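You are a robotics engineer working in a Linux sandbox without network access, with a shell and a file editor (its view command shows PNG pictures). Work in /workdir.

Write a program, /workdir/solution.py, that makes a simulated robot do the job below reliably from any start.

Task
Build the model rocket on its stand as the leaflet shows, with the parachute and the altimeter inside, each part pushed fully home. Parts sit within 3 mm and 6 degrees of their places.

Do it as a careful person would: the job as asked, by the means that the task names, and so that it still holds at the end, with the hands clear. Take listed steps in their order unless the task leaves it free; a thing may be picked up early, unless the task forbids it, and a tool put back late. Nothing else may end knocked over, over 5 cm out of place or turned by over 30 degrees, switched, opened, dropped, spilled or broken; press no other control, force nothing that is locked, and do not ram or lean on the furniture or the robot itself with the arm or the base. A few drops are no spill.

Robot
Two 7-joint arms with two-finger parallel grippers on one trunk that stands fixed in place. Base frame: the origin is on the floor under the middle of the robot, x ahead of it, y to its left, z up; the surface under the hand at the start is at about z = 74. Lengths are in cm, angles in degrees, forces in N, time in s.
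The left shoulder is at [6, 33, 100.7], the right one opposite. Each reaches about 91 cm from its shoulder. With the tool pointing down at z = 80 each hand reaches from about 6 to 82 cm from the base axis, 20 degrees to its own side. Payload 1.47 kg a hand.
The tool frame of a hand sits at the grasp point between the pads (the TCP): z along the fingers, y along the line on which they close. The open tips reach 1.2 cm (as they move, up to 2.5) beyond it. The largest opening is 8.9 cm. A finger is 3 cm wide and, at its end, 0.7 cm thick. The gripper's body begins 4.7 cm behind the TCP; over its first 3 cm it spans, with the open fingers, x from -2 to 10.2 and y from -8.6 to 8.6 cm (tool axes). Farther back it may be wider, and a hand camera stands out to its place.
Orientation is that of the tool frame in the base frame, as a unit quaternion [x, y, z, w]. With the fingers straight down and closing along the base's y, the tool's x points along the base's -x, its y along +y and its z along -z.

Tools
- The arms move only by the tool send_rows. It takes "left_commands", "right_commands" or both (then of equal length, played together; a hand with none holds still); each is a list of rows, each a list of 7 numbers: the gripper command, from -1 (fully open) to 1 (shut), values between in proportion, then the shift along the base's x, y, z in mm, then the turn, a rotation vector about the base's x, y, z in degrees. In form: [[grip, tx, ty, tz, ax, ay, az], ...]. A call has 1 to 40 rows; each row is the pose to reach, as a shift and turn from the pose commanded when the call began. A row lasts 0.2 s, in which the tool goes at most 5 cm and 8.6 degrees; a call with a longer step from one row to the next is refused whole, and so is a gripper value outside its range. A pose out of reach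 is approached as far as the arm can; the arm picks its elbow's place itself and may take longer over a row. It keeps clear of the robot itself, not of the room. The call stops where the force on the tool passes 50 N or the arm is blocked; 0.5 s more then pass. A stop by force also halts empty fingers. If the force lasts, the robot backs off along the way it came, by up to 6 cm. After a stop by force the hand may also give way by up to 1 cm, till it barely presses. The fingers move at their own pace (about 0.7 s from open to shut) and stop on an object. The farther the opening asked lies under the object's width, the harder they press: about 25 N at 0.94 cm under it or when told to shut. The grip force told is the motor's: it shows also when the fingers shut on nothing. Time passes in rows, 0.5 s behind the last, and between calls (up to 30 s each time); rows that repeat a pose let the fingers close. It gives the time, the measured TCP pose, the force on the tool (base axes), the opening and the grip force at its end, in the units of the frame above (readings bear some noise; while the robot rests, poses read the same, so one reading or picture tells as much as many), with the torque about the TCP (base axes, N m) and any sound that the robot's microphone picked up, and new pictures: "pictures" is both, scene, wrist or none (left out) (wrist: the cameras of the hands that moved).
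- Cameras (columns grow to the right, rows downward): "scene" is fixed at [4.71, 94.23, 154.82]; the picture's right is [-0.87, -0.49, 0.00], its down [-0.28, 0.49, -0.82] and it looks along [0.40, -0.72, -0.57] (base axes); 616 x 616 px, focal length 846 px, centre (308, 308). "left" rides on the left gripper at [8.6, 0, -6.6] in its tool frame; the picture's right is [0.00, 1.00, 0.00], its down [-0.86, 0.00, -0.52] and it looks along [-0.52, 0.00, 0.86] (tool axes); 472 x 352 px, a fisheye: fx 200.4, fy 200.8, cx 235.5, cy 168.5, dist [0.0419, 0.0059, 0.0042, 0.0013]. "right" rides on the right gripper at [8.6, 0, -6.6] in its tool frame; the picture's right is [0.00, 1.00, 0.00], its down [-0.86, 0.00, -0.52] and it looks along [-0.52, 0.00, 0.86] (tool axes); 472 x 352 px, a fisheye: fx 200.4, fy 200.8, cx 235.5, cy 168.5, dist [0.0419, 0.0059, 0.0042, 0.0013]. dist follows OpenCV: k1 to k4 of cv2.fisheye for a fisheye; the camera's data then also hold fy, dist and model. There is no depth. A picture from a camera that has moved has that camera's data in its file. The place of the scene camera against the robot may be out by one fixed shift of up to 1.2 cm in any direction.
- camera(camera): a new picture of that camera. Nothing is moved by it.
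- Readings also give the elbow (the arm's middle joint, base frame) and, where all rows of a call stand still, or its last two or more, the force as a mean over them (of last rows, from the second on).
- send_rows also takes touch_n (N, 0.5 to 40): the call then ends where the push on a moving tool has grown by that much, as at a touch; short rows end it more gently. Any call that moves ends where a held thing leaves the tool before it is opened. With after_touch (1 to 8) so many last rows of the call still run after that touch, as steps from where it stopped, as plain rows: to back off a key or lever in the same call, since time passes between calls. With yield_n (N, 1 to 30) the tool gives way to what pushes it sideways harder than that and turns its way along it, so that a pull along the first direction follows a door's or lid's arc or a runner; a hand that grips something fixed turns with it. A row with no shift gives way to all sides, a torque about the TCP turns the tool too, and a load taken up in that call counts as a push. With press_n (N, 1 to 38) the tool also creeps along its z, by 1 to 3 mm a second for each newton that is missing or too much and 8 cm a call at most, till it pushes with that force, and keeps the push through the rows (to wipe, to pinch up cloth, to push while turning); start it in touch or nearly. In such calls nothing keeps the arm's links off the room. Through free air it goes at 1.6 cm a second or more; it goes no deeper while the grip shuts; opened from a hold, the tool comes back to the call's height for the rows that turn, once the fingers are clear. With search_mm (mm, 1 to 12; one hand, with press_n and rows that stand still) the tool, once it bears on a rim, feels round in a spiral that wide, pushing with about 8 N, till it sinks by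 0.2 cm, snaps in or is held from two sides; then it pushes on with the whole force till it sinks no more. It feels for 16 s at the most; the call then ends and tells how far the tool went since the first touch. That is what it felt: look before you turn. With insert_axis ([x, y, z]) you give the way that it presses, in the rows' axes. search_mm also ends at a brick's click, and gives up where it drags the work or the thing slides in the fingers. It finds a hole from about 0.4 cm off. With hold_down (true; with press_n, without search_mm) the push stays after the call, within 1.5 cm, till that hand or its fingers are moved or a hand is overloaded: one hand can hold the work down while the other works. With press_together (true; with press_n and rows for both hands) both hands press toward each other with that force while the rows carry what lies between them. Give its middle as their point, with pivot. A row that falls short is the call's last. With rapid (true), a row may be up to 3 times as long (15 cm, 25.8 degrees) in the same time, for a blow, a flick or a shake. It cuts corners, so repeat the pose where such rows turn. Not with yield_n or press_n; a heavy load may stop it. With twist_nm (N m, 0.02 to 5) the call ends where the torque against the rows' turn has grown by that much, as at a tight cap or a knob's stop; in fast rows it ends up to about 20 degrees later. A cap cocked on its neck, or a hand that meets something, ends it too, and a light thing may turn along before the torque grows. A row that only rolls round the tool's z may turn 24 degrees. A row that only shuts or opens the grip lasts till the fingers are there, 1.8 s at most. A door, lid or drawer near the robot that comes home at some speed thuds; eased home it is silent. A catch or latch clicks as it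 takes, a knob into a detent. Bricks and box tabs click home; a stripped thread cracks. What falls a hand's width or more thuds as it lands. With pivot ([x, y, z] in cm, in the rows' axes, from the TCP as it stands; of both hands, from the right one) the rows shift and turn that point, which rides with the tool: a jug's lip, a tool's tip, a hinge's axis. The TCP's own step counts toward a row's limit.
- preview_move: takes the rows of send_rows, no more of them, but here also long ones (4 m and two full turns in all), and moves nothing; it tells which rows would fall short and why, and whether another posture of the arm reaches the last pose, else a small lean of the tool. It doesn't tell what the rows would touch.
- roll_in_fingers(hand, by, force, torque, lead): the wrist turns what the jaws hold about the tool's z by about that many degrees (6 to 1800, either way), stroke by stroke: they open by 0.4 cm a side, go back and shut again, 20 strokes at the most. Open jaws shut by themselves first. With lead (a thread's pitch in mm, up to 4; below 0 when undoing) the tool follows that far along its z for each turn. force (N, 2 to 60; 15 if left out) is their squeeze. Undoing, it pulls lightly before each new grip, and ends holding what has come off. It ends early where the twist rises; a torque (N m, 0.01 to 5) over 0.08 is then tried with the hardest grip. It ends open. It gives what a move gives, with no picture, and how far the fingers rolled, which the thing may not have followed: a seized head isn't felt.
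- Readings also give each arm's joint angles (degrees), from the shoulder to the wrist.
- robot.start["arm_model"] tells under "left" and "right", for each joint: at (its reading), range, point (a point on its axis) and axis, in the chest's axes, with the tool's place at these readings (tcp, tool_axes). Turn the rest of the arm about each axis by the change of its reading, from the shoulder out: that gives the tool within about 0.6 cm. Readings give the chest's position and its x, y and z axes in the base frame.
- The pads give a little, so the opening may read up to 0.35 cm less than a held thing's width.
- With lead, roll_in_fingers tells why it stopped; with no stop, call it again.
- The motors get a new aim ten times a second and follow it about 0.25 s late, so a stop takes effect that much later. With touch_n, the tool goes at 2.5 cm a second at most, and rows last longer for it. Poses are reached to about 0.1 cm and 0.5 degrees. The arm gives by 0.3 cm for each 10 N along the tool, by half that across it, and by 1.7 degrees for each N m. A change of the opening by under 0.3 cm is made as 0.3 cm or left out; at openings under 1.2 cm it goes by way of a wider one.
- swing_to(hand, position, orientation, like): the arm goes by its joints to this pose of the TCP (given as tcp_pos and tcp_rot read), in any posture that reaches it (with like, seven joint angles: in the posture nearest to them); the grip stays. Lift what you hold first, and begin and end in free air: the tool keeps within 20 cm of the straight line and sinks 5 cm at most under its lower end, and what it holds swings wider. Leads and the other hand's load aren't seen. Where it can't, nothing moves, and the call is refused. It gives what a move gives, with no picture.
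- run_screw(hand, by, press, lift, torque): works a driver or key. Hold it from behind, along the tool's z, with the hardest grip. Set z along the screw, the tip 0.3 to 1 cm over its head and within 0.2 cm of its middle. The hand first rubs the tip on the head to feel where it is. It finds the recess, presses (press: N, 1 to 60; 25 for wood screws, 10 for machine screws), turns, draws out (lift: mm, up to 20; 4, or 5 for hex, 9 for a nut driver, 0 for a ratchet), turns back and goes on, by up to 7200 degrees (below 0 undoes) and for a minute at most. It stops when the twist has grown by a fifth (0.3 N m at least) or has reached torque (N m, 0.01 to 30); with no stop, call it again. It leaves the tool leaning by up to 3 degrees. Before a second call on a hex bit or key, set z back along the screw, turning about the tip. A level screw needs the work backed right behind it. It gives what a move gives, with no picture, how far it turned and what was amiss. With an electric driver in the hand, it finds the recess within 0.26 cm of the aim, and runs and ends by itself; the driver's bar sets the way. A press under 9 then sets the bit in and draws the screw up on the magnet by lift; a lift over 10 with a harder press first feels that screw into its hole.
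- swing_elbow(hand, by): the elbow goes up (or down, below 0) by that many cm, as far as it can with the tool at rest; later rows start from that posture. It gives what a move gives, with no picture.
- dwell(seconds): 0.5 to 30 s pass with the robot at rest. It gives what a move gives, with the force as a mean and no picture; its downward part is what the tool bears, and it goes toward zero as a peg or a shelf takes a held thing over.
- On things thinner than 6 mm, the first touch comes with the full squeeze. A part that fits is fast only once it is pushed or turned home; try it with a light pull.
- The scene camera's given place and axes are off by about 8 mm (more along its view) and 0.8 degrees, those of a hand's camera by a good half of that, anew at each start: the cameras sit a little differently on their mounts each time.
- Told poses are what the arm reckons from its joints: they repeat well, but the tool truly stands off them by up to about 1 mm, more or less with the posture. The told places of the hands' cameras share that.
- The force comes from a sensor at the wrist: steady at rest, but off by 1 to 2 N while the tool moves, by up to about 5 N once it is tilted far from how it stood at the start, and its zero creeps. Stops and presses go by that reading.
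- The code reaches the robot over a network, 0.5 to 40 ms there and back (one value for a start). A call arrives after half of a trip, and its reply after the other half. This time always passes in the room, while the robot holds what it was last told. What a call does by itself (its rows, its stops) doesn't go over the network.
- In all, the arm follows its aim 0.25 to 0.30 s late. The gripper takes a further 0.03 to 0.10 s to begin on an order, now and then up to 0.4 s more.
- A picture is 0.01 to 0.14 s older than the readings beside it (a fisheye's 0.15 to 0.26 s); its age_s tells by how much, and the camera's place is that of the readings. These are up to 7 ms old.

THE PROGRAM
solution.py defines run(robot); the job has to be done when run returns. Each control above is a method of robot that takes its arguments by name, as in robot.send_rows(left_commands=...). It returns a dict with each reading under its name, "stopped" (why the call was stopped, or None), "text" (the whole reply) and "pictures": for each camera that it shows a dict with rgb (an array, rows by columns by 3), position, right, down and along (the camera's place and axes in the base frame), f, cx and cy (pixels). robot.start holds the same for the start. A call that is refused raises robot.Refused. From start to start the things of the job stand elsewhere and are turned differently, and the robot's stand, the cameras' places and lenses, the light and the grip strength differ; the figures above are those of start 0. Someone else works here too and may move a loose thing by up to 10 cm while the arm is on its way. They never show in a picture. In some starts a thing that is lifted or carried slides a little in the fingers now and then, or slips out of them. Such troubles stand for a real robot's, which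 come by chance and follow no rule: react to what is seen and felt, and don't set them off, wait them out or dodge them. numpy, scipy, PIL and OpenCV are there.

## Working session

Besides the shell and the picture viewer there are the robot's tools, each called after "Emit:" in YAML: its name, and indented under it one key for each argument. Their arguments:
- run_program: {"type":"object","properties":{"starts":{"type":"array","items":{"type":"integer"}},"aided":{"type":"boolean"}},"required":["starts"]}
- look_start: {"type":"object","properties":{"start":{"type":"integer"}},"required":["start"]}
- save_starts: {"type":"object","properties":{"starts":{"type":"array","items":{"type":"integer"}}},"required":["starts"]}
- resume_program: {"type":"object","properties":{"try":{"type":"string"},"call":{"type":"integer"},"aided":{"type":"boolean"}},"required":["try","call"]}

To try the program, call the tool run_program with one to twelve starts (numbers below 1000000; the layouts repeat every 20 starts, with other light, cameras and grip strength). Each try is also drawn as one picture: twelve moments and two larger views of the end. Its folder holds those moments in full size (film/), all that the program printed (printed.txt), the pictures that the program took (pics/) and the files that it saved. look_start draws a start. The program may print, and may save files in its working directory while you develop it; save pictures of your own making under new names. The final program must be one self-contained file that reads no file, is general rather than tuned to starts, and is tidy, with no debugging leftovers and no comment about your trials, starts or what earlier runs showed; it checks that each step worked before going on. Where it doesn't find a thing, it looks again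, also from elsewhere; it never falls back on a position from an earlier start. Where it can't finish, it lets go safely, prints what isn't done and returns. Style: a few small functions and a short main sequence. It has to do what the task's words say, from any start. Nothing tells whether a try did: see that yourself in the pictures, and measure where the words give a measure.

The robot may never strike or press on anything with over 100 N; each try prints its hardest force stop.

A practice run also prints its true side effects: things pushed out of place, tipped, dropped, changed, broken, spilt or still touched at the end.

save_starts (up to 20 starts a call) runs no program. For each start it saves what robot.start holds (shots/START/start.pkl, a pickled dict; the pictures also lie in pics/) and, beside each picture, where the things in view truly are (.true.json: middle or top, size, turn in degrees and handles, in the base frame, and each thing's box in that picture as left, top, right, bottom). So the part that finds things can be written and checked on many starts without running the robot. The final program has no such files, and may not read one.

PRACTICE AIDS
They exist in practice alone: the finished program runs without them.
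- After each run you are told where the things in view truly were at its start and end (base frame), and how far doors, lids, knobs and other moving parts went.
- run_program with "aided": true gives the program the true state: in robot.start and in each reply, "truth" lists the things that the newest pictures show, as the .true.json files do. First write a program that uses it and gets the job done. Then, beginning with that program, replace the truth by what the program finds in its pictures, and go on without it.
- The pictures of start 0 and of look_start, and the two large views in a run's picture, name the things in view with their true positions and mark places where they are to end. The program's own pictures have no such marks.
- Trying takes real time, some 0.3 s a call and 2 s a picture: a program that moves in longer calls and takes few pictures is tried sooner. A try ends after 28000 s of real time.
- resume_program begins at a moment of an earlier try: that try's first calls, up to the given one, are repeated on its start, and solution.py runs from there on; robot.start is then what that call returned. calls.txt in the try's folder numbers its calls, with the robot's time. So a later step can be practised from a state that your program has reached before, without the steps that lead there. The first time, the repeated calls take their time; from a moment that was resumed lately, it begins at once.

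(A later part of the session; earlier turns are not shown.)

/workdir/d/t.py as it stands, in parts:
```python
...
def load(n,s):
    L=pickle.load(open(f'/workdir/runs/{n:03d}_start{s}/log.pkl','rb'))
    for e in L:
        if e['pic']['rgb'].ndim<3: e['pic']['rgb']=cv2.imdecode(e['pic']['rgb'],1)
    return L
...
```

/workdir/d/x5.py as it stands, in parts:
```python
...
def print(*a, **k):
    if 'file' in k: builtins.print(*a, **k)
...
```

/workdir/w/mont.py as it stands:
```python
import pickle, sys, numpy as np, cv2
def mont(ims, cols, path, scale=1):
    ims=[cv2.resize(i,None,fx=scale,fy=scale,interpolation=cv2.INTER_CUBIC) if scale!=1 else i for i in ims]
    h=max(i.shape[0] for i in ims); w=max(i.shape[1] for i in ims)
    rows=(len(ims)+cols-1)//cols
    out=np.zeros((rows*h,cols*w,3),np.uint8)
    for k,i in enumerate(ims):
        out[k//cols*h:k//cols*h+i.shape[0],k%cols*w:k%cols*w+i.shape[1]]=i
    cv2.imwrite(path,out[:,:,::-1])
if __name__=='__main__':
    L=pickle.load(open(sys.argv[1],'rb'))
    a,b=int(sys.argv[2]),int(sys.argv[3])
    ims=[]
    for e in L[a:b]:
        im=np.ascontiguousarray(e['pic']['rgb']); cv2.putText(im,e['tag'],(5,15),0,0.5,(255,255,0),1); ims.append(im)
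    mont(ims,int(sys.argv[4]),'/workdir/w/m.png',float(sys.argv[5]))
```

```bash
cd /workdir; sed -n 330,540p d/job.py; cat d/spy.py; cat d/s.py; cat d/x5.py
```

```text
    arm.grip(max(arm.gap + SPARE if arm.opening == 0 else 0, arm.opening))
    arm.move(raised(arm.aim, rise), step=1.5)
    arm.opening = WIDEST


def release(arm):
    arm.load.pose = arm.held()
    withdraw(arm, arm.load.top() + 4.5 - arm.pose[2, 3])


def free_spot(bench, arm):
    """The nearest bare place on the bench, away from the rocket and with room for the hand."""
    axis, patch = bench.tail.pose[:3, 3], turned((0, 0), (2, 0), (4, 0), (6, 0), sides=12)

    def cost(spot):
        return (20 * np.mean(~bench.seen_free(spot + patch)) + 4 * ramp(bench.room(spot[None] + 0.5 * UP, arm.load), 7, 3)
                + 3 * ramp(spot[0] - axis[0], 0, 10) + 3 * ramp(spot[0], 36, 26) + 3 * ramp(arm.sign * spot[1], -10, -20)
                + 3 * ramp(apart(spot, arm.centre), 55, 66) + apart(spot, arm.pose[:3, 3]) / 20)
    return min((axis + radius * heading(yaw) for radius in (15, 18, 21, 24) for yaw in range(0, 360, 10)), key=cost)


def put_down(bench, arm):
    """Sets the held thing down on a free spot: upright, or as it was taken if it had fallen over."""
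    thing, spot, shape = arm.load, free_spot(bench, arm), hand_shape(arm.gap + SPARE)
    stance = frame() if by_top(arm.hold) else frame(-arm.hold[:3, 3]) @ arm.hold
    hands = [frame(spot + thing.underside(stance) * UP, yaw) @ stance @ inv(arm.hold) for yaw in range(0, 360, 15)]
    hand = min(hands, key=lambda h: 4 * ramp(bench.room(placed(h, shape), thing), 3, 0) + 2 * arm.strain(h)
               + abs(arm.twist(h) - arm.wrist) / 300)
    note('aside', thing.name, spot, yaw_of(hand))  #D
    bench.go(arm, raised(hand, 3.5))
    touch(arm, hand @ arm.hold, -UP, 0.3)
    release(arm)


def let_go(bench):
    """Frees both hands without dropping anything."""
    for arm in sorted(bench.arms, key=lambda arm: arm.load is not None):
        if arm.load:
            put_down(bench, arm)
        elif arm.opening < WIDEST:
            withdraw(arm, 5)


# ---------------------------------------------------------------- putting together

TRIES = [(0, 0), (0, -1), (0, 1), (1, 0), (-1, 0), (1, -1), (1, 1), (0, -2), (0, 2)]


def measure_hold(arm, view, free):
    before = arm.held()
    pose, share = fit([view], arm.load.pieces, before, free, (5, 3, 2))
    note('   in hand', arm.load.name, share, (inv(before) @ pose)[:3, 3], 'gap', arm.gap, held(arm))  #D
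    if share > 0.2 and apart(pose[:3, 3], before[:3, 3]) < 0.6:
        arm.hold = inv(arm.pose) @ pose


def line_up_fin(bench, arm):
    """Sees how the tail is turned, and feels its top and its shoulder with the fin's root; gives the seat."""
    fin = arm.load
    bench.go(arm, seat_of(arm, fin) @ frame((-10.6, 0, 14.5), 180))
    view = arm.look()
    measure_hold(arm, view, [Y])
    axis, share = fit([view], [DISC, BORE, *SLOTS], arm.axis, [X, Y, YAW])
    note('   axis', share, (inv(arm.axis @ frame(yaw=fin.slot)) @ axis)[:2, 3], yaw_of(axis), tail_yaw())  #D
    if share < 0.4:
        raise Trouble('the tail is not where it was')
    arm.axis = frame(arm.axis[:3, 3], yaw_of(axis))
    seat = seat_of(arm, fin)
    arm.carry(seat @ frame((-1, 0, 10.6)))
    if not touch(arm, seat @ frame((-1, 0, 7.1)), -UP, 0.3):
        raise Trouble(f'the {fin.name} did not meet the top of the tail')
    for x, z in ((-1, 7.6), (0.9, 7.6), (0.9, 6.2)):
        arm.carry(seat @ frame((x, 0, z)))
    if not touch(arm, seat @ frame((-0.12, 0, 6.2)), -seat[:3, 0], 0.08):
        raise Trouble(f'the {fin.name} did not meet the side of the tail')
    return seat


def line_up_part(bench, arm):
    """Feels the rim with the part's foot, and sees the part and the rim in one picture; gives the seat."""
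    part = arm.load
    seats = [seat_of(arm, part) @ frame(yaw=yaw) for yaw in range(0, 360, 15)]
    seat = min(seats, key=lambda s: abs(arm.twist(s @ inv(arm.hold)) - np.clip(arm.wrist, -100, 100)))
    rim = seat @ frame((0, 0.6 if part.push else 1.0, part.mouth - part.seat))
    bench.go(arm, raised(rim, 3.5) @ inv(arm.hold))
    touch(arm, rim, -UP, 0.3)
    arm.carry(raised(rim, 3))
    view = arm.look()
    measure_hold(arm, view, [X, Y])
    for below in bench.parts:
        if below not in bench.todo and abs(below.top() - rim[2, 3]) < 0.3:
            pose, share = fit([view], below.pieces, raised(seat, below.seat - part.seat), [X, Y])
            note('   mouth', share, (inv(seat) @ pose)[:2, 3])  #D
            if share > 0.3:
                return raised(pose, part.seat - below.seat)
    return seat


def settle(arm, pose):
    """Brings the held thing to the pose, as closely as the arm can."""
    for _ in range(3):
        arm.carry(pose)
        if apart(arm.held()[:3, 3], pose[:3, 3]) < 0.04:
            break


def lower(arm, height, push, zero, step=0.5):
    """Lowers the held thing, giving way to side forces; tells whether it got to `height` before it bore `push`."""
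    for _ in range(30):
        force, left = arm.force - zero, arm.held()[2, 3] - height
        note('      z %.2f' % arm.held()[2, 3], arm.held()[:2, 3], force)  #D
        if force[2] > push or left < 0.1:
            break
        drop = min(step, left, 0.3 if force[2] > 1 else step)
        arm.move(frame([*np.clip(0.025 * force[:2], -0.2, 0.2), -drop]) @ arm.aim, rest=2)
    return left < 0.1 and force[2] <= push


def find_opening(arm, mouth, zero):
    """Tries spot after spot with a light tap, lifting in between so that nothing is dragged along."""
    spacing, depth, tap, step = (0.25, 0.8, 3.5, 0.3) if arm.load.round else (0.13, 0.45, 0.9, 0.15)
    for x, y in TRIES:
        settle(arm, mouth @ frame((spacing * x, spacing * y, 0.3)))
        if lower(arm, mouth[2, 3] - depth, tap, zero, step):
            note('entered', arm.load.name, arm.side, TRIES.index((x, y)), (inv(mouth) @ arm.held())[:2, 3])  #D
            return True
        arm.move(raised(arm.pose, 0.4))
    return False


def push_home(arm, seat):
    """Lowers the held thing into its opening and presses it onto its seat; tells whether it got there."""
    thing, mouth = arm.load, raised(seat, arm.load.mouth - arm.load.seat)
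    arm.carry(raised(mouth, 1))
    zero = arm.force
    if not find_opening(arm, mouth, zero):
        return False
    if not thing.push:
        return lower(arm, mouth[2, 3] + 0.3 + tip_length(arm.gap) + arm.hold[2, 3], 3, zero)
    lower(arm, seat[2, 3] - 1, thing.push, zero)
    short = arm.held()[2, 3] - seat[2, 3]
    note('home', short, arm.force - zero)  #D
    arm.move(raised(arm.aim, arm.pose[2, 3] - arm.aim[2, 3]))
    return abs(short) < 0.35


def turn_back(bench, arm):
    """If the tail has been turned on its stand, turns it back by the fin that is now in it."""
    turn = yaw_of(bench.tail.pose) - yaw_of(arm.axis)
    if abs(turn) > 2:
        note('TURN', turn)  #D
        arm.move(arm.axis @ frame(yaw=turn) @ inv(arm.axis) @ arm.aim)
        arm.axis = arm.axis @ frame(yaw=turn)


def seated(bench, thing):
    """Looks from above and from the side whether the thing sits in its place."""
    arm = min(bench.arms, key=lambda arm: apart(arm.pose[:3, 3], bench.tail.pose[:3, 3]))
    thing.pose, axis = seat_of(arm, thing), arm.axis[:2, 3]
    above = frame((*axis, bench.safe_height(arm, thing.pose)), yaw_of(arm.pose) - 50 * arm.sign * np.sign(arm.wrist))
    views = [bench.look(arm, above @ frame((ahead, 0, 0))) for ahead in (8.6, -3)]
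    pose, share = fit(views, thing.pieces, thing.pose, [X, Y, Z])
    note('seated', thing.name, share, (pose - thing.pose)[:3, 3], err(thing), tail_yaw())  #D
    if share < 0.27 or apart(pose[:3, 3], thing.pose[:3, 3]) > 0.6 or abs(pose[2, 3] - thing.pose[2, 3]) > 0.4:
        thing.pose = None
    return thing.pose is not None


def install(bench, thing):
    arm = pick(bench, thing)
    line_up = line_up_part if thing.round else line_up_fin
    if not any(push_home(arm, line_up(bench, arm)) for _ in range(2)):
        raise Trouble(f'the {thing.name} does not go in')
    if not thing.round:
        turn_back(bench, arm)
    release(arm)
    if not seated(bench, thing):
        raise Trouble(f'the {thing.name} does not sit in its place')
    bench.todo.remove(thing)


def build(bench):
    """Fits the remaining parts in their order; those that stand where the fins go are set aside first."""
    for part in bench.todo:
        if part.round and not bench.todo[0].round and apart(part.centre(), bench.tail.centre()) < 11:
            put_down(bench, lift(bench, part))
    while bench.todo:
        install(bench, bench.todo[0])


def run(robot):
    robot = Spy(robot)  #D
    bench, troubles = Bench(robot), Counter()
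    SPY['bench'] = bench  #D
    while bench.todo and max(troubles.values(), default=0) < 4 and sum(troubles.values()) < LIMIT:
        try:
            let_go(bench)
            (take_stock if bench.arms[0].axis is not None else first_look)(bench)
            build(bench)
        except (Trouble, robot.Refused) as trouble:
            print('Trouble:', trouble)
            note('TROUBLE', trouble)  #D
            troubles[str(trouble)] += 1
        except Exception: note('TROUBLE', traceback.format_exc()); break  #D
    with suppress(Trouble, robot.Refused):
        let_go(bench)
        bench.park()
    print('Not fitted: ' + ', '.join(thing.name for thing in bench.todo) if bench.todo else 'The rocket is built.')
    robot.save()  #D


import pickle, sys, traceback
NAMES = {'body tube': 'white body tube', 'parachute': 'packed parachute', 'coupler': 'blue coupler', 'altimeter': 'rocket altimeter',
         'clear tube': 'clear payload tube', 'nose cone': 'red nose cone', 'stand': 'rocket tail', 'fin holder': 'fin holder'}
SPY = dict(log=[], truth=[], t=0, calls=0)
LIMIT = 15
np.set_printoptions(precision=2, suppress=True, linewidth=200)


def note(*a):
    with open('out.txt', 'a') as f:
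        print('%4d %3d %5.0f' % (SPY['calls'], len(SPY['log']) - 1, SPY['t']), *[('%.2f' % x if isinstance(x, (float, np.floating)) else x) for x in a], file=f)


def err(thing):
    if thing.pose is None:
        return 'NONE'
    c = thing.centre()
    ts = [t for t in SPY['truth'] if t['name'] == NAMES.get(thing.name, 'rocket fin')]
    if not ts:
        return 'unseen'
    t = min(ts, key=lambda t: norm(t['centre'] - c))
    return 'err %s true %s tilt %.0f/%s' % (c - t['centre'], t['centre'], np.degrees(np.arccos(np.clip(thing.pose[2, 2], -1, 1))), t['tilt'])


def tail_yaw():
    return [t['yaw'] + 90 for t in SPY['truth'] if 'tail' in t['name']]


def hook(spy, name, k):
    return getattr(spy.robot, name)(**k)


class Spy:
    def __init__(self, robot):
        self.robot, self.start, self.Refused = robot, robot.start, robot.Refused
        self.last = robot.start

    def __getattr__(self, name):
        def call(**k):
            r = hook(self, name, k)
            SPY['calls'] += 1
            SPY['t'] = r.get('time_s', SPY['t'])
            if 'left_tcp_pos' in r or 'right_tcp_pos' in r:
                self.last = {**self.last, **r}
            if name not in ('camera', 'preview_move'):
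                with open('joints.txt', 'a') as f:
                    for side in ('left', 'right'):
                        if side + '_commands' in k or k.get('hand') == side:
                            fr, tags = sys._getframe(1), []
                            while fr and len(tags) < 5: tags.append(fr.f_code.co_name); fr = fr.f_back
                            print(SPY['calls'], side[0], np.round(r[side + '_tcp_pos']), np.round(r[side + '_joint angles']), np.round(r[side + '_elbow']), *tags[1:], file=f)
            extra = [l for l in r['text'].split('\n') if l and not l.startswith(('left_', 'right_', 'chest', 'time_s')) and 'joints allow' not in l]
            if name not in ('camera', 'preview_move') and (r['stopped'] or extra) and not (len(extra) == 1 and 'as much as was asked' in extra[0]):
                note('   >>', name, str(extra)[:200])
            if name == 'camera':
                side = k['camera']
                if r.get('truth'):
                    seen = {t['name'] for t in r['truth']}
                    SPY['truth'] = [t for t in SPY['truth'] if t['name'] not in seen] + r['truth']
                f, tags = sys._getframe(2), []
                while f and len(tags) < 2:
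                    if f.f_code.co_name not in ('look', '<listcomp>', '<genexpr>', 'surveys'):
                        tags.append(f.f_code.co_name)
                    f = f.f_back
                b = SPY['bench']
                SPY['log'].append(dict(tag='%d %s' % (len(SPY['log']), tags[0]), pic=r['pictures'][side], side=side, truth=r.get('truth'), mount=b.arms[side == 'right'].mount,
                                       poses={t.name: t.pose for t in b.others(None)}, todo=[t.name for t in b.todo],
                                       pos=self.last.get(side + '_tcp_pos'), quat=self.last.get(side + '_tcp_rot'), gap=self.last.get(side + '_finger_gap'), call=SPY['calls']))
            return r
        return call

    def save(self):
        note('END', [t.name for t in SPY['bench'].todo])
        for e in SPY['log']:
            e['pic'] = {**e['pic'], 'rgb': cv2.imencode('.png', np.ascontiguousarray(e['pic']['rgb']))[1]}
        pickle.dump(SPY['log'], open('log.pkl', 'wb'))


def held(arm):
    thing = arm.load
    c = placed(arm.held(), thing.middle)
    ts = [t for t in SPY['truth'] if t['name'] == NAMES.get(thing.name, 'rocket fin')]
    if not ts:
        return ''
    t = min(ts, key=lambda t: norm(t['centre'] - c))
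    return 'TRUE %s tilt %s' % ((t['centre'] - c) @ arm.held()[:3, :3], t['tilt'])
# summary of the events of a run
import sys,glob,re
for f in sorted(glob.glob(f'/workdir/runs/{int(sys.argv[1]):03d}_start*/out.txt'),key=lambda f:int(f.split('start')[1].split('/')[0])):
    if len(sys.argv)>2 and f.split('start')[1].split('/')[0] not in sys.argv[2:]: continue
    print('==',f.split('/')[3]); cur=''; last=''
    for l in open(f):
        l=l.rstrip(); w=l[15:].strip()
        v=[[float(x) for x in b.split()] for b in re.findall(r'\[([-\d\. e+]+)\]',w)]
        if w.startswith('grasp'): cur=w[6:12]+w[w.index(' yaw')-6:w.index(' yaw')]
        show=w.startswith(('TROUBLE','DROP','short','END','EVENT','DRAG','TURN')) or 'Error' in l
        if '>>' in w and 'as much as was asked' not in w and "['stops so far" not in w: show=True
        if w.startswith('seek') and ('holder' not in w or 'NONE' in w): show=True; w=re.sub(r'\[.*?\] ','',w,1)
        if w.startswith('grasp') and float(w.split('rel')[1].split()[0])<0.5: show=True
        if w.startswith('touch') and max(map(abs,v[0]))>0.35: show=True; w=w[:w.index(']')+1]
        if w.startswith('home') and abs(float(w.split()[1]))>0.2: show=True
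        if w.startswith('entered') and not re.search(r' [012] \[',w): show=True
        if w.startswith('found') and ('NONE' in w or (v and max(map(abs,v[0][:2]))>0.6)): show=True
        if w.startswith('confirm') and (float(re.search(r' (\d\.\d\d) ',w)[1])<0.45 or max(map(abs,v[0]))>0.6): show=True
        if w.startswith('in hand') and (max(map(abs,v[0]))>0.3 or (w.split()[-2]=='tilt' and int(w.split()[-1])>3)): show=True
        if w.startswith('seated') and (0.1<float(re.search(r' (\d\.\d\d) ',w)[1])<0.35 or (v[-1] and abs(v[-1][0])>2)): show=True
        if w.startswith('>> send_rows []') or (w.startswith('seated') and ' 0.00 ' in w): show=False
        if show and w[:40]!=last: print(l[:9],cur,'|',re.sub(r' +',' ',w.replace('>> send_rows','>>'))[:150]); last=w[:40]
# drops parts somewhere on their way
import random
LIMIT = 30
DROP = dict(done=Counter(), count=0, at=None, rng=None)
def hook(spy, name, k):
    b = SPY['bench']
    if DROP['rng'] is None: DROP['rng'] = random.Random(int(spy.start['pictures']['left']['rgb'].sum()) + SEED)
    rng = DROP['rng']
    if b.todo and b.todo[0].name == STOP: b.todo.clear(); raise Trouble('enough')
    if name == 'send_rows':
        side = 'left' if 'left_commands' in k else 'right'; arm = b.arms[side == 'right']; rows = k[side + '_commands']
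        if arm.load and DROP['done'][arm.load.name] < TIMES and arm.load.name in WHICH and b.todo[0] is arm.load and by_top(arm.hold) and arm.pose[2, 3] < 100 and not b.other_arm(arm).load:
            if DROP['at'] is None: DROP['at'], DROP['count'] = rng.randint(*SPAN), 0
            j = DROP['at'] - DROP['count']
            if 'touch_n' in k: j = 0
            if j < len(rows):
                DROP['done'][arm.load.name] += 1; DROP['at'] = None
                g = 1 - 2 * (arm.gap + 1.2) / WIDEST
                new = [list(r) for r in rows[:j + 2]]
                for r in new[max(j - 2, 0):]: r[0] = g
                r = spy.robot.send_rows(**{side + '_commands': new})
                r = spy.robot.send_rows(**{side + '_commands': [[1, 0, 0, 0, 0, 0, 0]] * 2})
                note('DROP', arm.load.name, r[side + '_tcp_pos'])
                return {**r, 'stopped': 'the held thing left the tool'}
            DROP['count'] += len(rows)
    return getattr(spy.robot, name)(**k)
import builtins
def print(*a, **k):
    if 'file' in k: builtins.print(*a, **k)
SEED, TIMES, SPAN, STOP = 0, 1, (7, 16), 'body tube'
WHICH = ['fin 1', 'fin 2', 'fin 3']
```

```bash
cd /workdir; python3 d/e.py 27 42.5 3 | head -40; cat d/e.py d/v.py d/t.py d/ed.py
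```

```text
027_start10
   1 l [ 37 11 108] [ 52 -19 -14 118 -5 81 -141] [ 4 38 130] park survey first_look run
   2 l [ 44 40 116] [ -8 -15 -2 101 -0 94 -130] [ 3 33 130] park survey first_look run
   3 r [ 42 -19 106] [ 82 -29 -48 118 -21 83 -139] [ 8 -45 128] park survey first_look run

027_start13
   1 l [ 42 20 108] [ 38 -19 -14 116 -5 82 -155] [ 3 37 130] park survey first_look run
   2 l [ 44 40 116] [ -9 -15 -1 101 -0 94 -130] [ 3 33 130] park survey first_look run
   3 r [ 40 -22 105] [ 78 -37 -46 125 -26 83 -138] [ 6 -48 126] park survey first_look run

027_start14
027_start15
   1 l [ 40 23 105] [ 37 -25 -16 127 -7 77 -157] [ 1 39 129] park survey first_look run
   2 l [ 44 40 116] [ -9 -15 -1 100 -0 95 -130] [ 4 33 130] park survey first_look run
   3 r [ 42 -20 105] [ 81 -32 -48 122 -23 81 -139] [ 8 -46 127] park survey first_look run

import re,sys,glob,numpy as np
for d in sorted(glob.glob(f'/workdir/runs/{int(sys.argv[1]):03d}_start*')):
    L=[l for l in open(d+'/joints.txt')]
    v=np.array([[float(x) for b in re.findall(r'\[(.*?)\]',l) for x in b.split()] for l in L])
    print(d[14:]); bad=abs(v[:,11])>float(sys.argv[2]); n=0
    g=lambda l:re.sub(r' +',' ',l.replace('.','').replace('travel go','')).strip()[:100]
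    for i in range(1,len(L)):
        if bad[i] and not bad[i-1] and n<int(sys.argv[3]):
            n+=1; j=i
            while j+1<len(L) and bad[j+1]: j+=1
            k=i+abs(v[i:j+1,11]).argmax()
            prev=[m for m in range(max(i-6,0),i) if abs(v[m,3:10]-v[m+1,3:10]).max()>3][-2:]
            for m in prev+[i]+([k] if k!=i else []): print('  ',g(L[m]))
            print()
# usage: v.py [crop|full] scale cols run:idx,idx ...
import sys,pickle,glob,cv2,numpy as np
sys.path.insert(0,'/workdir/w')
from mont import mont
mode,scale,cols=sys.argv[1],float(sys.argv[2]),int(sys.argv[3]); ims=[]
for a in sys.argv[4:]:
    r,idx=a.split(':'); n,s=r.split('_'); L=pickle.load(open(f'/workdir/runs/{int(n):03d}_start{s}/log.pkl','rb'))
    for i in idx.split(','):
        for k in (range(int(i.split('-')[0]),int(i.split('-')[1])+1) if '-' in i[1:] else [int(i)]):
            if k>=len(L): continue
            e=L[k]; im=e['pic']['rgb']; im=cv2.imdecode(im,1) if im.ndim<3 else im
            if mode=='crop': im=im[100:320,126:346]
            im=cv2.resize(np.ascontiguousarray(im),None,fx=scale,fy=scale,interpolation=cv2.INTER_CUBIC); cv2.putText(im,r+' '+e['tag'],(5,15),0,0.5,(255,255,0),1); ims.append(im)
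mont(ims,cols,'/workdir/w/m.png')
import sys,pickle,glob,time
sys.path.insert(0,'/workdir/w')
import os
for _f in ('vision','things','arms','job'):
    if os.path.exists(f'/workdir/d/{_f}.py'): exec(compile(open(f'/workdir/d/{_f}.py').read(),_f+'.py','exec'))
from mont import mont
np.set_printoptions(precision=2,suppress=True,linewidth=200)
NAMES={'body tube':'white body tube','parachute':'packed parachute','coupler':'blue coupler','altimeter':'rocket altimeter','clear tube':'clear payload tube','nose cone':'red nose cone','stand':'rocket tail','fin holder':'fin holder'}
def draw(view,pieces,pose,half=60,scale=4,reach=2):
    c=view.project(placed(pose,np.concatenate([p.corners for p in pieces]))); c=(c.min(0)+c.max(0))/2
    M=np.array([[scale,0,scale*(half-c[0])],[0,scale,scale*(half-c[1])]],float)
    im=cv2.warpAffine(view.picture['rgb'],M,(int(2*half*scale),)*2,flags=cv2.INTER_CUBIC)
    pts,pix,n,ok=edges(view,pieces,pose,reach)
    for q,e,o in zip(view.project(placed(pose,pts)),pix,ok):
        cv2.circle(im,tuple(np.round(M@[*q,1]).astype(int)),1,(0,255,0) if o and np.linalg.norm(q-e)<1 else (255,0,255),-1)
    return im
def note(*a): print(*[('%.2f' % x if isinstance(x, (float, np.floating)) else x) for x in a])
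def load(n,s):
    L=pickle.load(open(f'/workdir/runs/{n:03d}_start{s}/log.pkl','rb'))
    for e in L:
        if e['pic']['rgb'].ndim<3: e['pic']['rgb']=cv2.imdecode(e['pic']['rgb'],1)
    return L
def vw(e): return View(e['pic'],e['mount'])
def hp(e):
    P=frame(e['pos']); P[:3,:3]=Rotation.from_quat(e['quat']).as_matrix()@FLIP; return P
def sub(f,a,b,n=1):
    p=f'/workdir/d/{f}.py'; s=open(p).read()
    assert s.count(a)>=1, (f,a[:60])
    assert n!=1 or s.count(a)==1, ('many',f,a[:60])
    open(p,'w').write(s.replace(a,b))
def cut(f,a,b,new):
    p=f'/workdir/d/{f}.py'; s=open(p).read(); i=s.index(a); j=s.index(b,i) if b else len(s)
    open(p,'w').write(s[:i]+new+s[j:])
```

```bash
cd /workdir; python3 -W ignore d/s.py 27 14 | head -40; python3 - <<'E'
import pickle
L=pickle.load(open('/workdir/runs/027_start14/log.pkl','rb'))
print([e['tag'] for e in L][-30:])
print([t for t in L[-1]['truth'] if 'fin' in t['name']])
E
```

```text
== 027_start14
  96  25  clear  right | confirm clear tube 0.43 [-0.03 -0.03 0. ] err [-0.08 0.12 0. ] true [61.9, -4.8, 76.8] tilt 0/0
 115  27  fin 1 1 left | DROP fin 1 [44.98, 18.01, 88.28]
 116  27  fin 1 1 left | TROUBLE the fin 1 slipped out of the fingers
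 222  46  fin 2 2 left | DROP fin 2 [48.51, 13.93, 90.27]
 223  46  fin 2 2 left | TROUBLE the fin 2 slipped out of the fingers
 283  62  fin 2 2 left | seek fin 2 err [ 0.11 -0.1 -0.13] true [46.5, 17.9, 76.1] tilt 94/89
 286  62  fin 2 2 left | grasp fin 2 left yaw 74.52 up 1.00 rel 0.00 cost 2.64 room 0.68
 318  67  fin 2 2 left | touch [ 0. 0. -0.38]
 322  67  fin 2 2 left | touch [0.55 0. 0. ]
 361  71  fin 3 3 left | DROP fin 3 [49.21, 20.12, 90.07]
 362  71  fin 3 3 left | TROUBLE the fin 3 slipped out of the fingers
 422  87  fin 3 3 left | seek fin 3 err [ 0.04 -0.08 -0.21] true [50.4, 21.5, 75.2] tilt 96/96
 425  87  fin 3 3 left | grasp fin 3 left yaw -177.16 up 0.91 rel 0.00 cost 8.49 room 0.24
 434  89  fin 3 3 left | TROUBLE the fingers did not get the fin 3
 435  89  fin 3 3 left | short left [49.81 21.29 77.56] -177.00 [ 8.3 0. 12.4 -1.09 -0.29 0.33]
 436  89  fin 3 3 left | short left [50.64 21.29 83.8 ] -176.65 [ -8.2 -1. -12.4 1.29 0.42 -0.49]
 496 105  fin 3 3 left | seek fin 3 err [-0.03 -0.08 -0.3 ] true [50.1, 19.9, 74.7] tilt 90/90
 498 105  fin 3 3 left | DRAG fin 3 [50.07 19.82 74.4 ] [1. 0. 0.] 1.59
 503 105  fin 3 3 left | short left [56.88 19.78 83.33] 89.84 [ 0.2 0.1 -9.5 -0. -0. 0.08]
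 503 105  fin 3 3 left | TROUBLE there was no room to take the fin 3
 562 121  fin 3 3 left | seek fin 3 err [-0.03 -0.08 -0.3 ] true [50.1, 19.9, 74.7] tilt 90/90
 564 121  fin 3 3 left | DRAG fin 3 [50.07 19.82 74.4 ] [1. 0. 0.] 1.61
 569 121  fin 3 3 left | short left [56.87 19.8 83.32] 89.92 [-0.2 0.4 -9.7 -0.08 -0.08 0. ]
 569 121  fin 3 3 left | TROUBLE there was no room to take the fin 3
 628 137  fin 3 3 left | seek fin 3 err [ 0.02 -0.02 -0.3 ] true [50.0, 19.8, 74.7] tilt 90/90
 630 137  fin 3 3 left | DRAG fin 3 [50.02 19.78 74.4 ] [1. 0. 0.] 1.64
 635 137  fin 3 3 left | short left [56.85 19.78 83.3 ] 89.68 [ -0.5 0.1 -10.1 -0.16 0. 0.49]
 635 137  fin 3 3 left | TROUBLE there was no room to take the fin 3
 694 153  fin 3 3 left | seek fin 3 err [-0.03 -0.04 -0.3 ] true [50.1, 19.8, 74.7] tilt 90/90
 696 153  fin 3 3 left | DRAG fin 3 [50.07 19.76 74.4 ] [1. 0. 0.] 1.67
 701 153  fin 3 3 left | short left [56.89 19.76 83.32] 90.16 [ 0.2 0.6 -9.6 0. 0. 0. ]
 701 153  fin 3 3 left | TROUBLE there was no room to take the fin 3
 703 153  fin 3 3 left | END ['fin 3', 'body tube', 'parachute', 'coupler', 'altimeter', 'clear tube', 'nose cone']
['124 survey', '125 survey', '126 survey', '127 survey', '128 survey', '129 survey', '130 look_round', '131 look_round', '132 look_round', '133 look_round', '134 look_round', '135 look_round', '136 look_round', '137 look_round', '138 seated', '139 seated', '140 survey', '141 survey', '142 survey', '143 survey', '144 survey', '145 survey', '146 look_round', '147 look_round', '148 look_round', '149 look_round', '150 look_round', '151 look_round', '152 look_round', '153 look_round']
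[{'name': 'rocket fin', 'centre': [50.1, 19.8, 74.7], 'size': [5.8, 0.8, 5.0], 'yaw': -8.0, 'tilt': 90, 'foot_top_z': [73.8, 75.6]}, {'name': 'rocket fin', 'centre': [50.4, 3.2, 78.2], 'size': [5.8, 0.8, 5.0], 'yaw': 120.0, 'tilt': 1, 'foot_top_z': [75.7, 80.8]}, {'name': 'rocket fin', 'centre': [57.6, -1.0, 78.2], 'size': [5.8, 0.8, 5.0], 'yaw': -1.0, 'tilt': 1, 'foot_top_z': [75.7, 80.8]}, {'name': 'fin holder', 'centre': [43.9, 21.4, 74.9], 'size': [14.0, 8.0, 1.8], 'yaw': -92.0, 'tilt': 0, 'foot_top_z': [74.0, 75.8]}]
```

```bash
cd /workdir; python3 d/v.py crop 2 4 27_14:150-153; sed -n '/^ 496/,/^ 505/p' runs/027_start14/out.txt | cut -c1-220; grep -E '^(499|500|501|502|503) ' runs/027_start14/joints.txt
```

```text
 496 105   845       guess fin 3 [50.07 19.82 74.4 ] [-0.16 -0.99  0.  ] vote 0.92 share 0.87 0.93 False
 496 105   845       guess fin 3 [49.74 19.63 74.4 ] [ 0.87 -0.5   0.  ] vote 0.86 share 0.47 0.50 False
 496 105   845       guess fin 3 [49.69 21.54 74.64] [0.73 0.65 0.21] vote 0.83 share 0.35 0.42 True
 496 105   845       guess fin 3 [49.9  21.45 74.4 ] [-0.41  0.91  0.  ] vote 0.81 share 0.58 0.61 False
 496 105   845       guess fin 3 [48.11 19.22 76.36] [ 0.27 -0.36  0.89] vote 0.80 share 0.29 0.34 True
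 496 105   845       guess fin 3 [50.83 21.02 76.73] [ 0.17 -0.46  0.87] vote 0.79 share 0.46 0.54 False
 496 105   845       guess fin 3 [50.28 19.92 76.72] [-0.03  0.32  0.95] vote 0.78 share 0.36 0.43 False
 496 105   845       guess fin 3 [50.72 21.35 76.89] [ 0.11 -0.32  0.94] vote 0.77 share 0.34 0.40 False
 496 105   845       guess fin 3 [48.26 21.16 74.4 ] [-0.91 -0.4   0.  ] vote 0.77 share 0.45 0.47 False
 496 105   845       guess fin 3 [48.66 20.48 76.02] [-0.58  0.63  0.51] vote 0.76 share 0.33 0.39 False
 496 105   845       guess fin 3 [50.09 19.83 74.68] [-0.17 -0.99 -0.01] vote 0.40 share 0.91 0.93 False
 496 105   845 seek fin 3 [50.06 19.84 74.69] err [-0.03 -0.08 -0.3 ] true [50.1, 19.9, 74.7] tilt 90/90
 498 105   858 DRAG fin 3 [50.07 19.82 74.4 ] [1. 0. 0.] 1.59
 503 105   871    short left [56.88 19.78 83.33] 89.84 [ 0.2   0.1  -9.5  -0.   -0.    0.08]
 503 105   871 TROUBLE there was no room to take the fin 3
 510 107   878 seated fin 3 0.00 [0. 0. 0.] err [-7.19 -4.27  0.  ] true [57.6, -1.0, 78.2] tilt 0/1 [-1.0]
 534 113   916    stock body tube 0.48 err [-0.01  0.17  0.  ] true [41.5, -0.8, 78.5] tilt 0/0
 534 113   916    stock parachute 0.82 err [-0.11  0.06  0.  ] true [56.0, 10.6, 76.4] tilt 0/0
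 534 113   916    stock coupler 0.88 err [0.01 0.29 0.03] true [47.9, -15.8, 75.7] tilt 0/0
 534 113   916    stock altimeter 0.76 err [-0.07  0.32 -0.05] true [68.6, -13.1, 75.7] tilt 0/0
 534 113   916    stock clear tube 0.80 err [ 0.01  0.02 -0.  ] true [52.9, -25.0, 76.8] tilt 0/0
 534 113   916    stock nose cone 0.98 err [-0.01  0.3   0.08] true [55.7, -15.3, 77.8] tilt 0/0
 548 117   940 seek fin holder [43.96 21.45 74.8 ] err [ 0.06  0.01 -0.1 ] true [44.0, 21.4, 74.9] tilt 0/0
 548 117   940 fins [0.   0.   0.   0.   0.02 0.  ]
 548 117   940       guess fin 3 [49.76 19.73 74.4 ] [ 0.92 -0.4   0.  ] vote 0.85 share 0.48 0.52 False
 548 117   940       guess fin 3 [50.02 19.84 74.74] [-0.16 -0.99 -0.01] vote 0.83 share 0.67 0.78 False
 548 117   940       guess fin 3 [49.63 21.99 74.4 ] [0.83 0.56 0.  ] vote 0.82 share 0.37 0.43 False
 548 117   940       guess fin 3 [49.74 21.38 75.  ] [-0.38  0.88  0.27] vote 0.81 share 0.54 0.63 False
 548 117   940       guess fin 3 [48.3  21.32 74.4 ] [-0.91 -0.41  0.  ] vote 0.81 share 0.44 0.49 False
 548 117   940       guess fin 3 [49.75 21.38 75.  ] [-0.38  0.88  0.28] vote 0.79 share 0.54 0.63 False
 548 117   940       guess fin 3 [48.04 20.2  75.69] [-0.69  0.68 -0.25] vote 0.77 share 0.34 0.40 False
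 548 117   940       guess fin 3 [49.75 21.38 75.  ] [-0.38  0.89  0.27] vote 0.72 share 0.54 0.63 False
 548 117   940       guess fin 3 [48.03 20.15 75.57] [-0.71  0.62 -0.34] vote 0.70 share 0.36 0.42 False
 548 117   940       guess fin 3 [49.49 21.86 74.4 ] [0.91 0.42 0.  ] vote 0.67 share 0.38 0.40 False
 562 121   972       guess fin 3 [50.07 19.82 74.4 ] [-0.15 -0.99  0.  ] vote 0.91 share 0.86 0.94 False
 562 121   972       guess fin 3 [49.72 19.63 74.4 ] [ 0.87 -0.5   0.  ] vote 0.86 share 0.47 0.49 False
 562 121   972       guess fin 3 [49.57 21.56 74.7 ] [0.73 0.65 0.22] vote 0.83 share 0.38 0.44 True
 562 121   972       guess fin 3 [49.9  21.45 74.4 ] [-0.42  0.91  0.  ] vote 0.81 share 0.56 0.61 False
 562 121   972       guess fin 3 [48.1  19.22 76.47] [ 0.25 -0.35  0.9 ] vote 0.80 share 0.29 0.34 False
 562 121   972       guess fin 3 [50.75 21.   76.76] [ 0.14 -0.48  0.87] vote 0.79 share 0.44 0.51 False
 562 121   972       guess fin 3 [50.09 20.94 76.16] [-0.2   0.71  0.67] vote 0.79 share 0.46 0.54 False
 562 121   972       guess fin 3 [48.25 21.14 74.4 ] [-0.91 -0.42  0.  ] vote 0.78 share 0.46 0.51 False
 562 121   972       guess fin 3 [50.74 21.39 76.71] [ 0.14 -0.3   0.94] vote 0.77 share 0.37 0.43 False
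 562 121   972       guess fin 3 [48.59 20.5  75.85] [-0.59  0.65  0.49] vote 0.76 share 0.32 0.38 True
 562 121   972       guess fin 3 [50.11 19.83 74.72] [-0.16 -0.99 -0.01] vote 0.40 share 0.91 0.94 False
 562 121   972 seek fin 3 [50.02 19.84 74.74] err [-0.03 -0.08 -0.3 ] true [50.1, 19.9, 74.7] tilt 90/90
 564 121   985 DRAG fin 3 [50.07 19.82 74.4 ] [1. 0. 0.] 1.61
 569 121   997    short left [56.87 19.8  83.32] 89.92 [-0.2   0.4  -9.7  -0.08 -0.08  0.  ]
 569 121   997 TROUBLE there was no room to take the fin 3
 576 123  1004 seated fin 3 0.00 [0. 0. 0.] err [-7.19 -4.27  0.  ] true [57.6, -1.0, 78.2] tilt 0/1 [-1.0]
 600 129  1043    stock body tube 0.48 err [-0.01  0.17  0.  ] true [41.5, -0.8, 78.5] tilt 0/0
 600 129  1043    stock parachute 0.75 err [-0.11  0.06  0.  ] true [56.0, 10.6, 76.4] tilt 0/0
 600 129  1043    stock coupler 0.86 err [0.01 0.29 0.03] true [47.9, -15.8, 75.7] tilt 0/0
 600 129  1043    stock altimeter 0.77 err [-0.07  0.32 -0.05] true [68.6, -13.1, 75.7] tilt 0/0
 600 129  1043    stock clear tube 0.79 err [ 0.01  0.02 -0.  ] true [52.9, -25.0, 76.8] tilt 0/0
 600 129  1043    stock nose cone 0.96 err [-0.01  0.3   0.08] true [55.7, -15.3, 77.8] tilt 0/0
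 614 133  1066 seek fin holder [43.91 21.47 74.8 ] err [ 0.08  0.01 -0.1 ] true [43.9, 21.4, 74.9] tilt 0/0
 614 133  1066 fins [0.   0.   0.   0.   0.01 0.  ]
 614 133  1066       guess fin 3 [49.55 19.64 75.45] [ 0.94 -0.34  0.04] vote 0.86 share 0.46 0.54 False
 614 133  1066       guess fin 3 [49.99 19.82 74.75] [-0.14 -0.99  0.01] vote 0.85 share 0.68 0.80 False
 614 133  1066       guess fin 3 [49.57 21.7  74.63] [0.88 0.4  0.24] vote 0.82 share 0.36 0.42 True
 614 133  1066       guess fin 3 [48.27 21.25 74.4 ] [-0.9  -0.43  0.  ] vote 0.81 share 0.43 0.45 False
 614 133  1066       guess fin 3 [49.62 21.32 75.08] [-0.4   0.88  0.26] vote 0.80 share 0.52 0.62 False
 614 133  1066       guess fin 3 [49.63 21.31 75.08] [-0.4   0.88  0.28] vote 0.79 share 0.52 0.61 False
 614 133  1066       guess fin 3 [48.21 20.87 74.4 ] [-0.75  0.66  0.  ] vote 0.77 share 0.35 0.40 False
 614 133  1066       guess fin 3 [49.63 21.32 75.08] [-0.4   0.88  0.27] vote 0.72 share 0.52 0.61 False
 614 133  1066       guess fin 3 [48.03 20.3  75.24] [-0.72  0.59 -0.36] vote 0.69 share 0.34 0.40 False
 614 133  1066       guess fin 3 [49.47 21.83 74.4 ] [0.88 0.47 0.  ] vote 0.68 share 0.36 0.41 False
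 628 137  1097       guess fin 3 [50.02 19.78 74.4 ] [-0.13 -0.99  0.  ] vote 0.90 share 0.85 0.93 False
 628 137  1097       guess fin 3 [49.62 19.56 74.4 ] [ 0.87 -0.49  0.  ] vote 0.86 share 0.48 0.47 False
 628 137  1097       guess fin 3 [49.87 21.79 73.82] [ 0.85  0.52 -0.05] vote 0.82 share 0.36 0.42 True
 628 137  1097       guess fin 3 [49.81 21.4  74.4 ] [-0.44  0.9   0.  ] vote 0.82 share 0.56 0.63 False
 628 137  1097       guess fin 3 [48.07 19.13 76.56] [ 0.28 -0.34  0.9 ] vote 0.80 share 0.28 0.33 False
 628 137  1097       guess fin 3 [49.91 20.13 76.75] [-0.1   0.46  0.88] vote 0.79 share 0.37 0.44 False
 628 137  1097       guess fin 3 [48.19 21.07 74.4 ] [-0.9  -0.44  0.  ] vote 0.79 share 0.45 0.49 False
 628 137  1097       guess fin 3 [50.65 20.94 76.7 ] [ 0.14 -0.49  0.86] vote 0.78 share 0.44 0.52 False
 628 137  1097       guess fin 3 [50.66 21.32 76.91] [ 0.14 -0.32  0.94] vote 0.77 share 0.35 0.42 False
 628 137  1097       guess fin 3 [48.64 20.46 76.13] [-0.59  0.63  0.51] vote 0.77 share 0.35 0.41 False
 628 137  1097       guess fin 3 [50.05 19.8  74.73] [-0.14 -0.99  0.01] vote 0.40 share 0.94 0.93 False
 628 137  1097 seek fin 3 [49.99 19.82 74.75] err [ 0.02 -0.02 -0.3 ] true [50.0, 19.8, 74.7] tilt 90/90
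 630 137  1110 DRAG fin 3 [50.02 19.78 74.4 ] [1. 0. 0.] 1.64
 635 137  1122    short left [56.85 19.78 83.3 ] 89.68 [ -0.5    0.1  -10.1   -0.16   0.     0.49]
 635 137  1122 TROUBLE there was no room to take the fin 3
 642 139  1129 seated fin 3 0.00 [0. 0. 0.] err [-7.19 -4.27  0.  ] true [57.6, -1.0, 78.2] tilt 0/1 [-1.0]
 666 145  1168    stock body tube 0.46 err [-0.01  0.17  0.  ] true [41.5, -0.8, 78.5] tilt 0/0
 666 145  1168    stock parachute 0.75 err [-0.11  0.06  0.  ] true [56.0, 10.6, 76.4] tilt 0/0
 666 145  1168    stock coupler 0.81 err [0.01 0.29 0.03] true [47.9, -15.8, 75.7] tilt 0/0
 666 145  1168    stock altimeter 0.71 err [-0.07  0.32 -0.05] true [68.6, -13.1, 75.7] tilt 0/0
 666 145  1168    stock clear tube 0.81 err [ 0.01  0.02 -0.  ] true [52.9, -25.0, 76.8] tilt 0/0
 666 145  1168    stock nose cone 0.90 err [-0.01  0.3   0.08] true [55.7, -15.3, 77.8] tilt 0/0
 680 149  1192 seek fin holder [43.86 21.42 74.8 ] err [ 0.1   0.01 -0.1 ] true [43.9, 21.4, 74.9] tilt 0/0
 680 149  1192 fins [0.   0.   0.   0.   0.01 0.  ]
 680 149  1192       guess fin 3 [49.68 19.58 74.4 ] [ 0.93 -0.38  0.  ] vote 0.85 share 0.48 0.53 False
 680 149  1192       guess fin 3 [50.02 19.77 74.67] [-0.14 -0.99 -0.04] vote 0.85 share 0.69 0.81 False
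 680 149  1192       guess fin 3 [49.54 21.89 74.4 ] [0.82 0.57 0.  ] vote 0.81 share 0.37 0.40 False
 680 149  1192       guess fin 3 [48.26 21.16 74.4 ] [-0.9  -0.44  0.  ] vote 0.81 share 0.48 0.48 False
 680 149  1192       guess fin 3 [49.69 21.28 75.07] [-0.4   0.86  0.31] vote 0.80 share 0.52 0.61 False
 680 149  1192       guess fin 3 [49.68 21.28 75.09] [-0.4   0.86  0.32] vote 0.79 share 0.52 0.61 False
 680 149  1192       guess fin 3 [48.21 20.72 74.4 ] [-0.76  0.65  0.  ] vote 0.77 share 0.37 0.40 False
 680 149  1192       guess fin 3 [49.86 20.86 75.52] [ 0.06  0.97 -0.25] vote 0.71 share 0.40 0.47 True
 680 149  1192       guess fin 3 [48.19 20.25 75.25] [-0.79  0.52 -0.33] vote 0.69 share 0.36 0.42 False
 680 149  1192       guess fin 3 [49.46 21.78 74.4 ] [0.87 0.49 0.  ] vote 0.68 share 0.39 0.41 False
 694 153  1223       guess fin 3 [50.07 19.76 74.4 ] [-0.12 -0.99  0.  ] vote 0.90 share 0.86 0.95 False
 694 153  1223       guess fin 3 [49.73 19.57 74.4 ] [ 0.88 -0.48  0.  ] vote 0.86 share 0.46 0.50 False
 694 153  1223       guess fin 3 [49.64 21.52 75.16] [ 0.57  0.63 -0.52] vote 0.83 share 0.35 0.41 False
 694 153  1223       guess fin 3 [49.81 21.37 74.4 ] [-0.45  0.89  0.  ] vote 0.82 share 0.55 0.63 False
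 694 153  1223       guess fin 3 [48.12 19.07 76.6 ] [ 0.3  -0.34  0.89] vote 0.80 share 0.31 0.37 False
 694 153  1223       guess fin 3 [48.1  20.76 76.52] [0.23 0.04 0.97] vote 0.78 share 0.28 0.33 False
 694 153  1223       guess fin 3 [48.2  21.02 74.4 ] [-0.89 -0.45  0.  ] vote 0.78 share 0.46 0.50 False
 694 153  1223       guess fin 3 [50.1  19.79 74.58] [-0.14 -0.99 -0.01] vote 0.78 share 0.81 0.95 False
 694 153  1223       guess fin 3 [48.64 20.46 76.01] [-0.6   0.64  0.47] vote 0.77 share 0.34 0.40 False
 694 153  1223       guess fin 3 [50.7  21.34 76.77] [ 0.15 -0.3   0.94] vote 0.77 share 0.37 0.44 False
 694 153  1223       guess fin 3 [50.1  19.78 74.66] [-0.14 -0.99 -0.04] vote 0.40 share 0.94 0.95 False
 694 153  1223 seek fin 3 [50.02 19.77 74.67] err [-0.03 -0.04 -0.3 ] true [50.1, 19.8, 74.7] tilt 90/90
 696 153  1236 DRAG fin 3 [50.07 19.76 74.4 ] [1. 0. 0.] 1.67
 701 153  1249    short left [56.89 19.76 83.32] 90.16 [ 0.2  0.6 -9.6  0.   0.   0. ]
 701 153  1249 TROUBLE there was no room to take the fin 3
 703 153  1253 END ['fin 3', 'body tube', 'parachute', 'coupler', 'altimeter', 'clear tube', 'nose cone']
499 l [51. 20. 84.] [  3.  10.  14. 127.  -4.  43. -71.] [ 16.  31. 129.] travel go drag best_grasp
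500 l [51. 20. 79.] [  3.  16.  13. 129.  -7.  35. -69.] [ 19.  31. 127.] travel go drag best_grasp
501 l [51. 20. 77.] [  4.  19.  12. 129.  -8.  33. -68.] [ 20.  31. 127.] drag best_grasp lift pick
502 l [57. 20. 76.] [  4.  29.  11. 115.  -9.  37. -69.] [ 24.  31. 124.] drag best_grasp lift pick
503 l [57. 20. 82.] [  3.  22.  13. 114.  -7.  45. -70.] [ 22.  31. 126.] drag best_grasp lift pick
```

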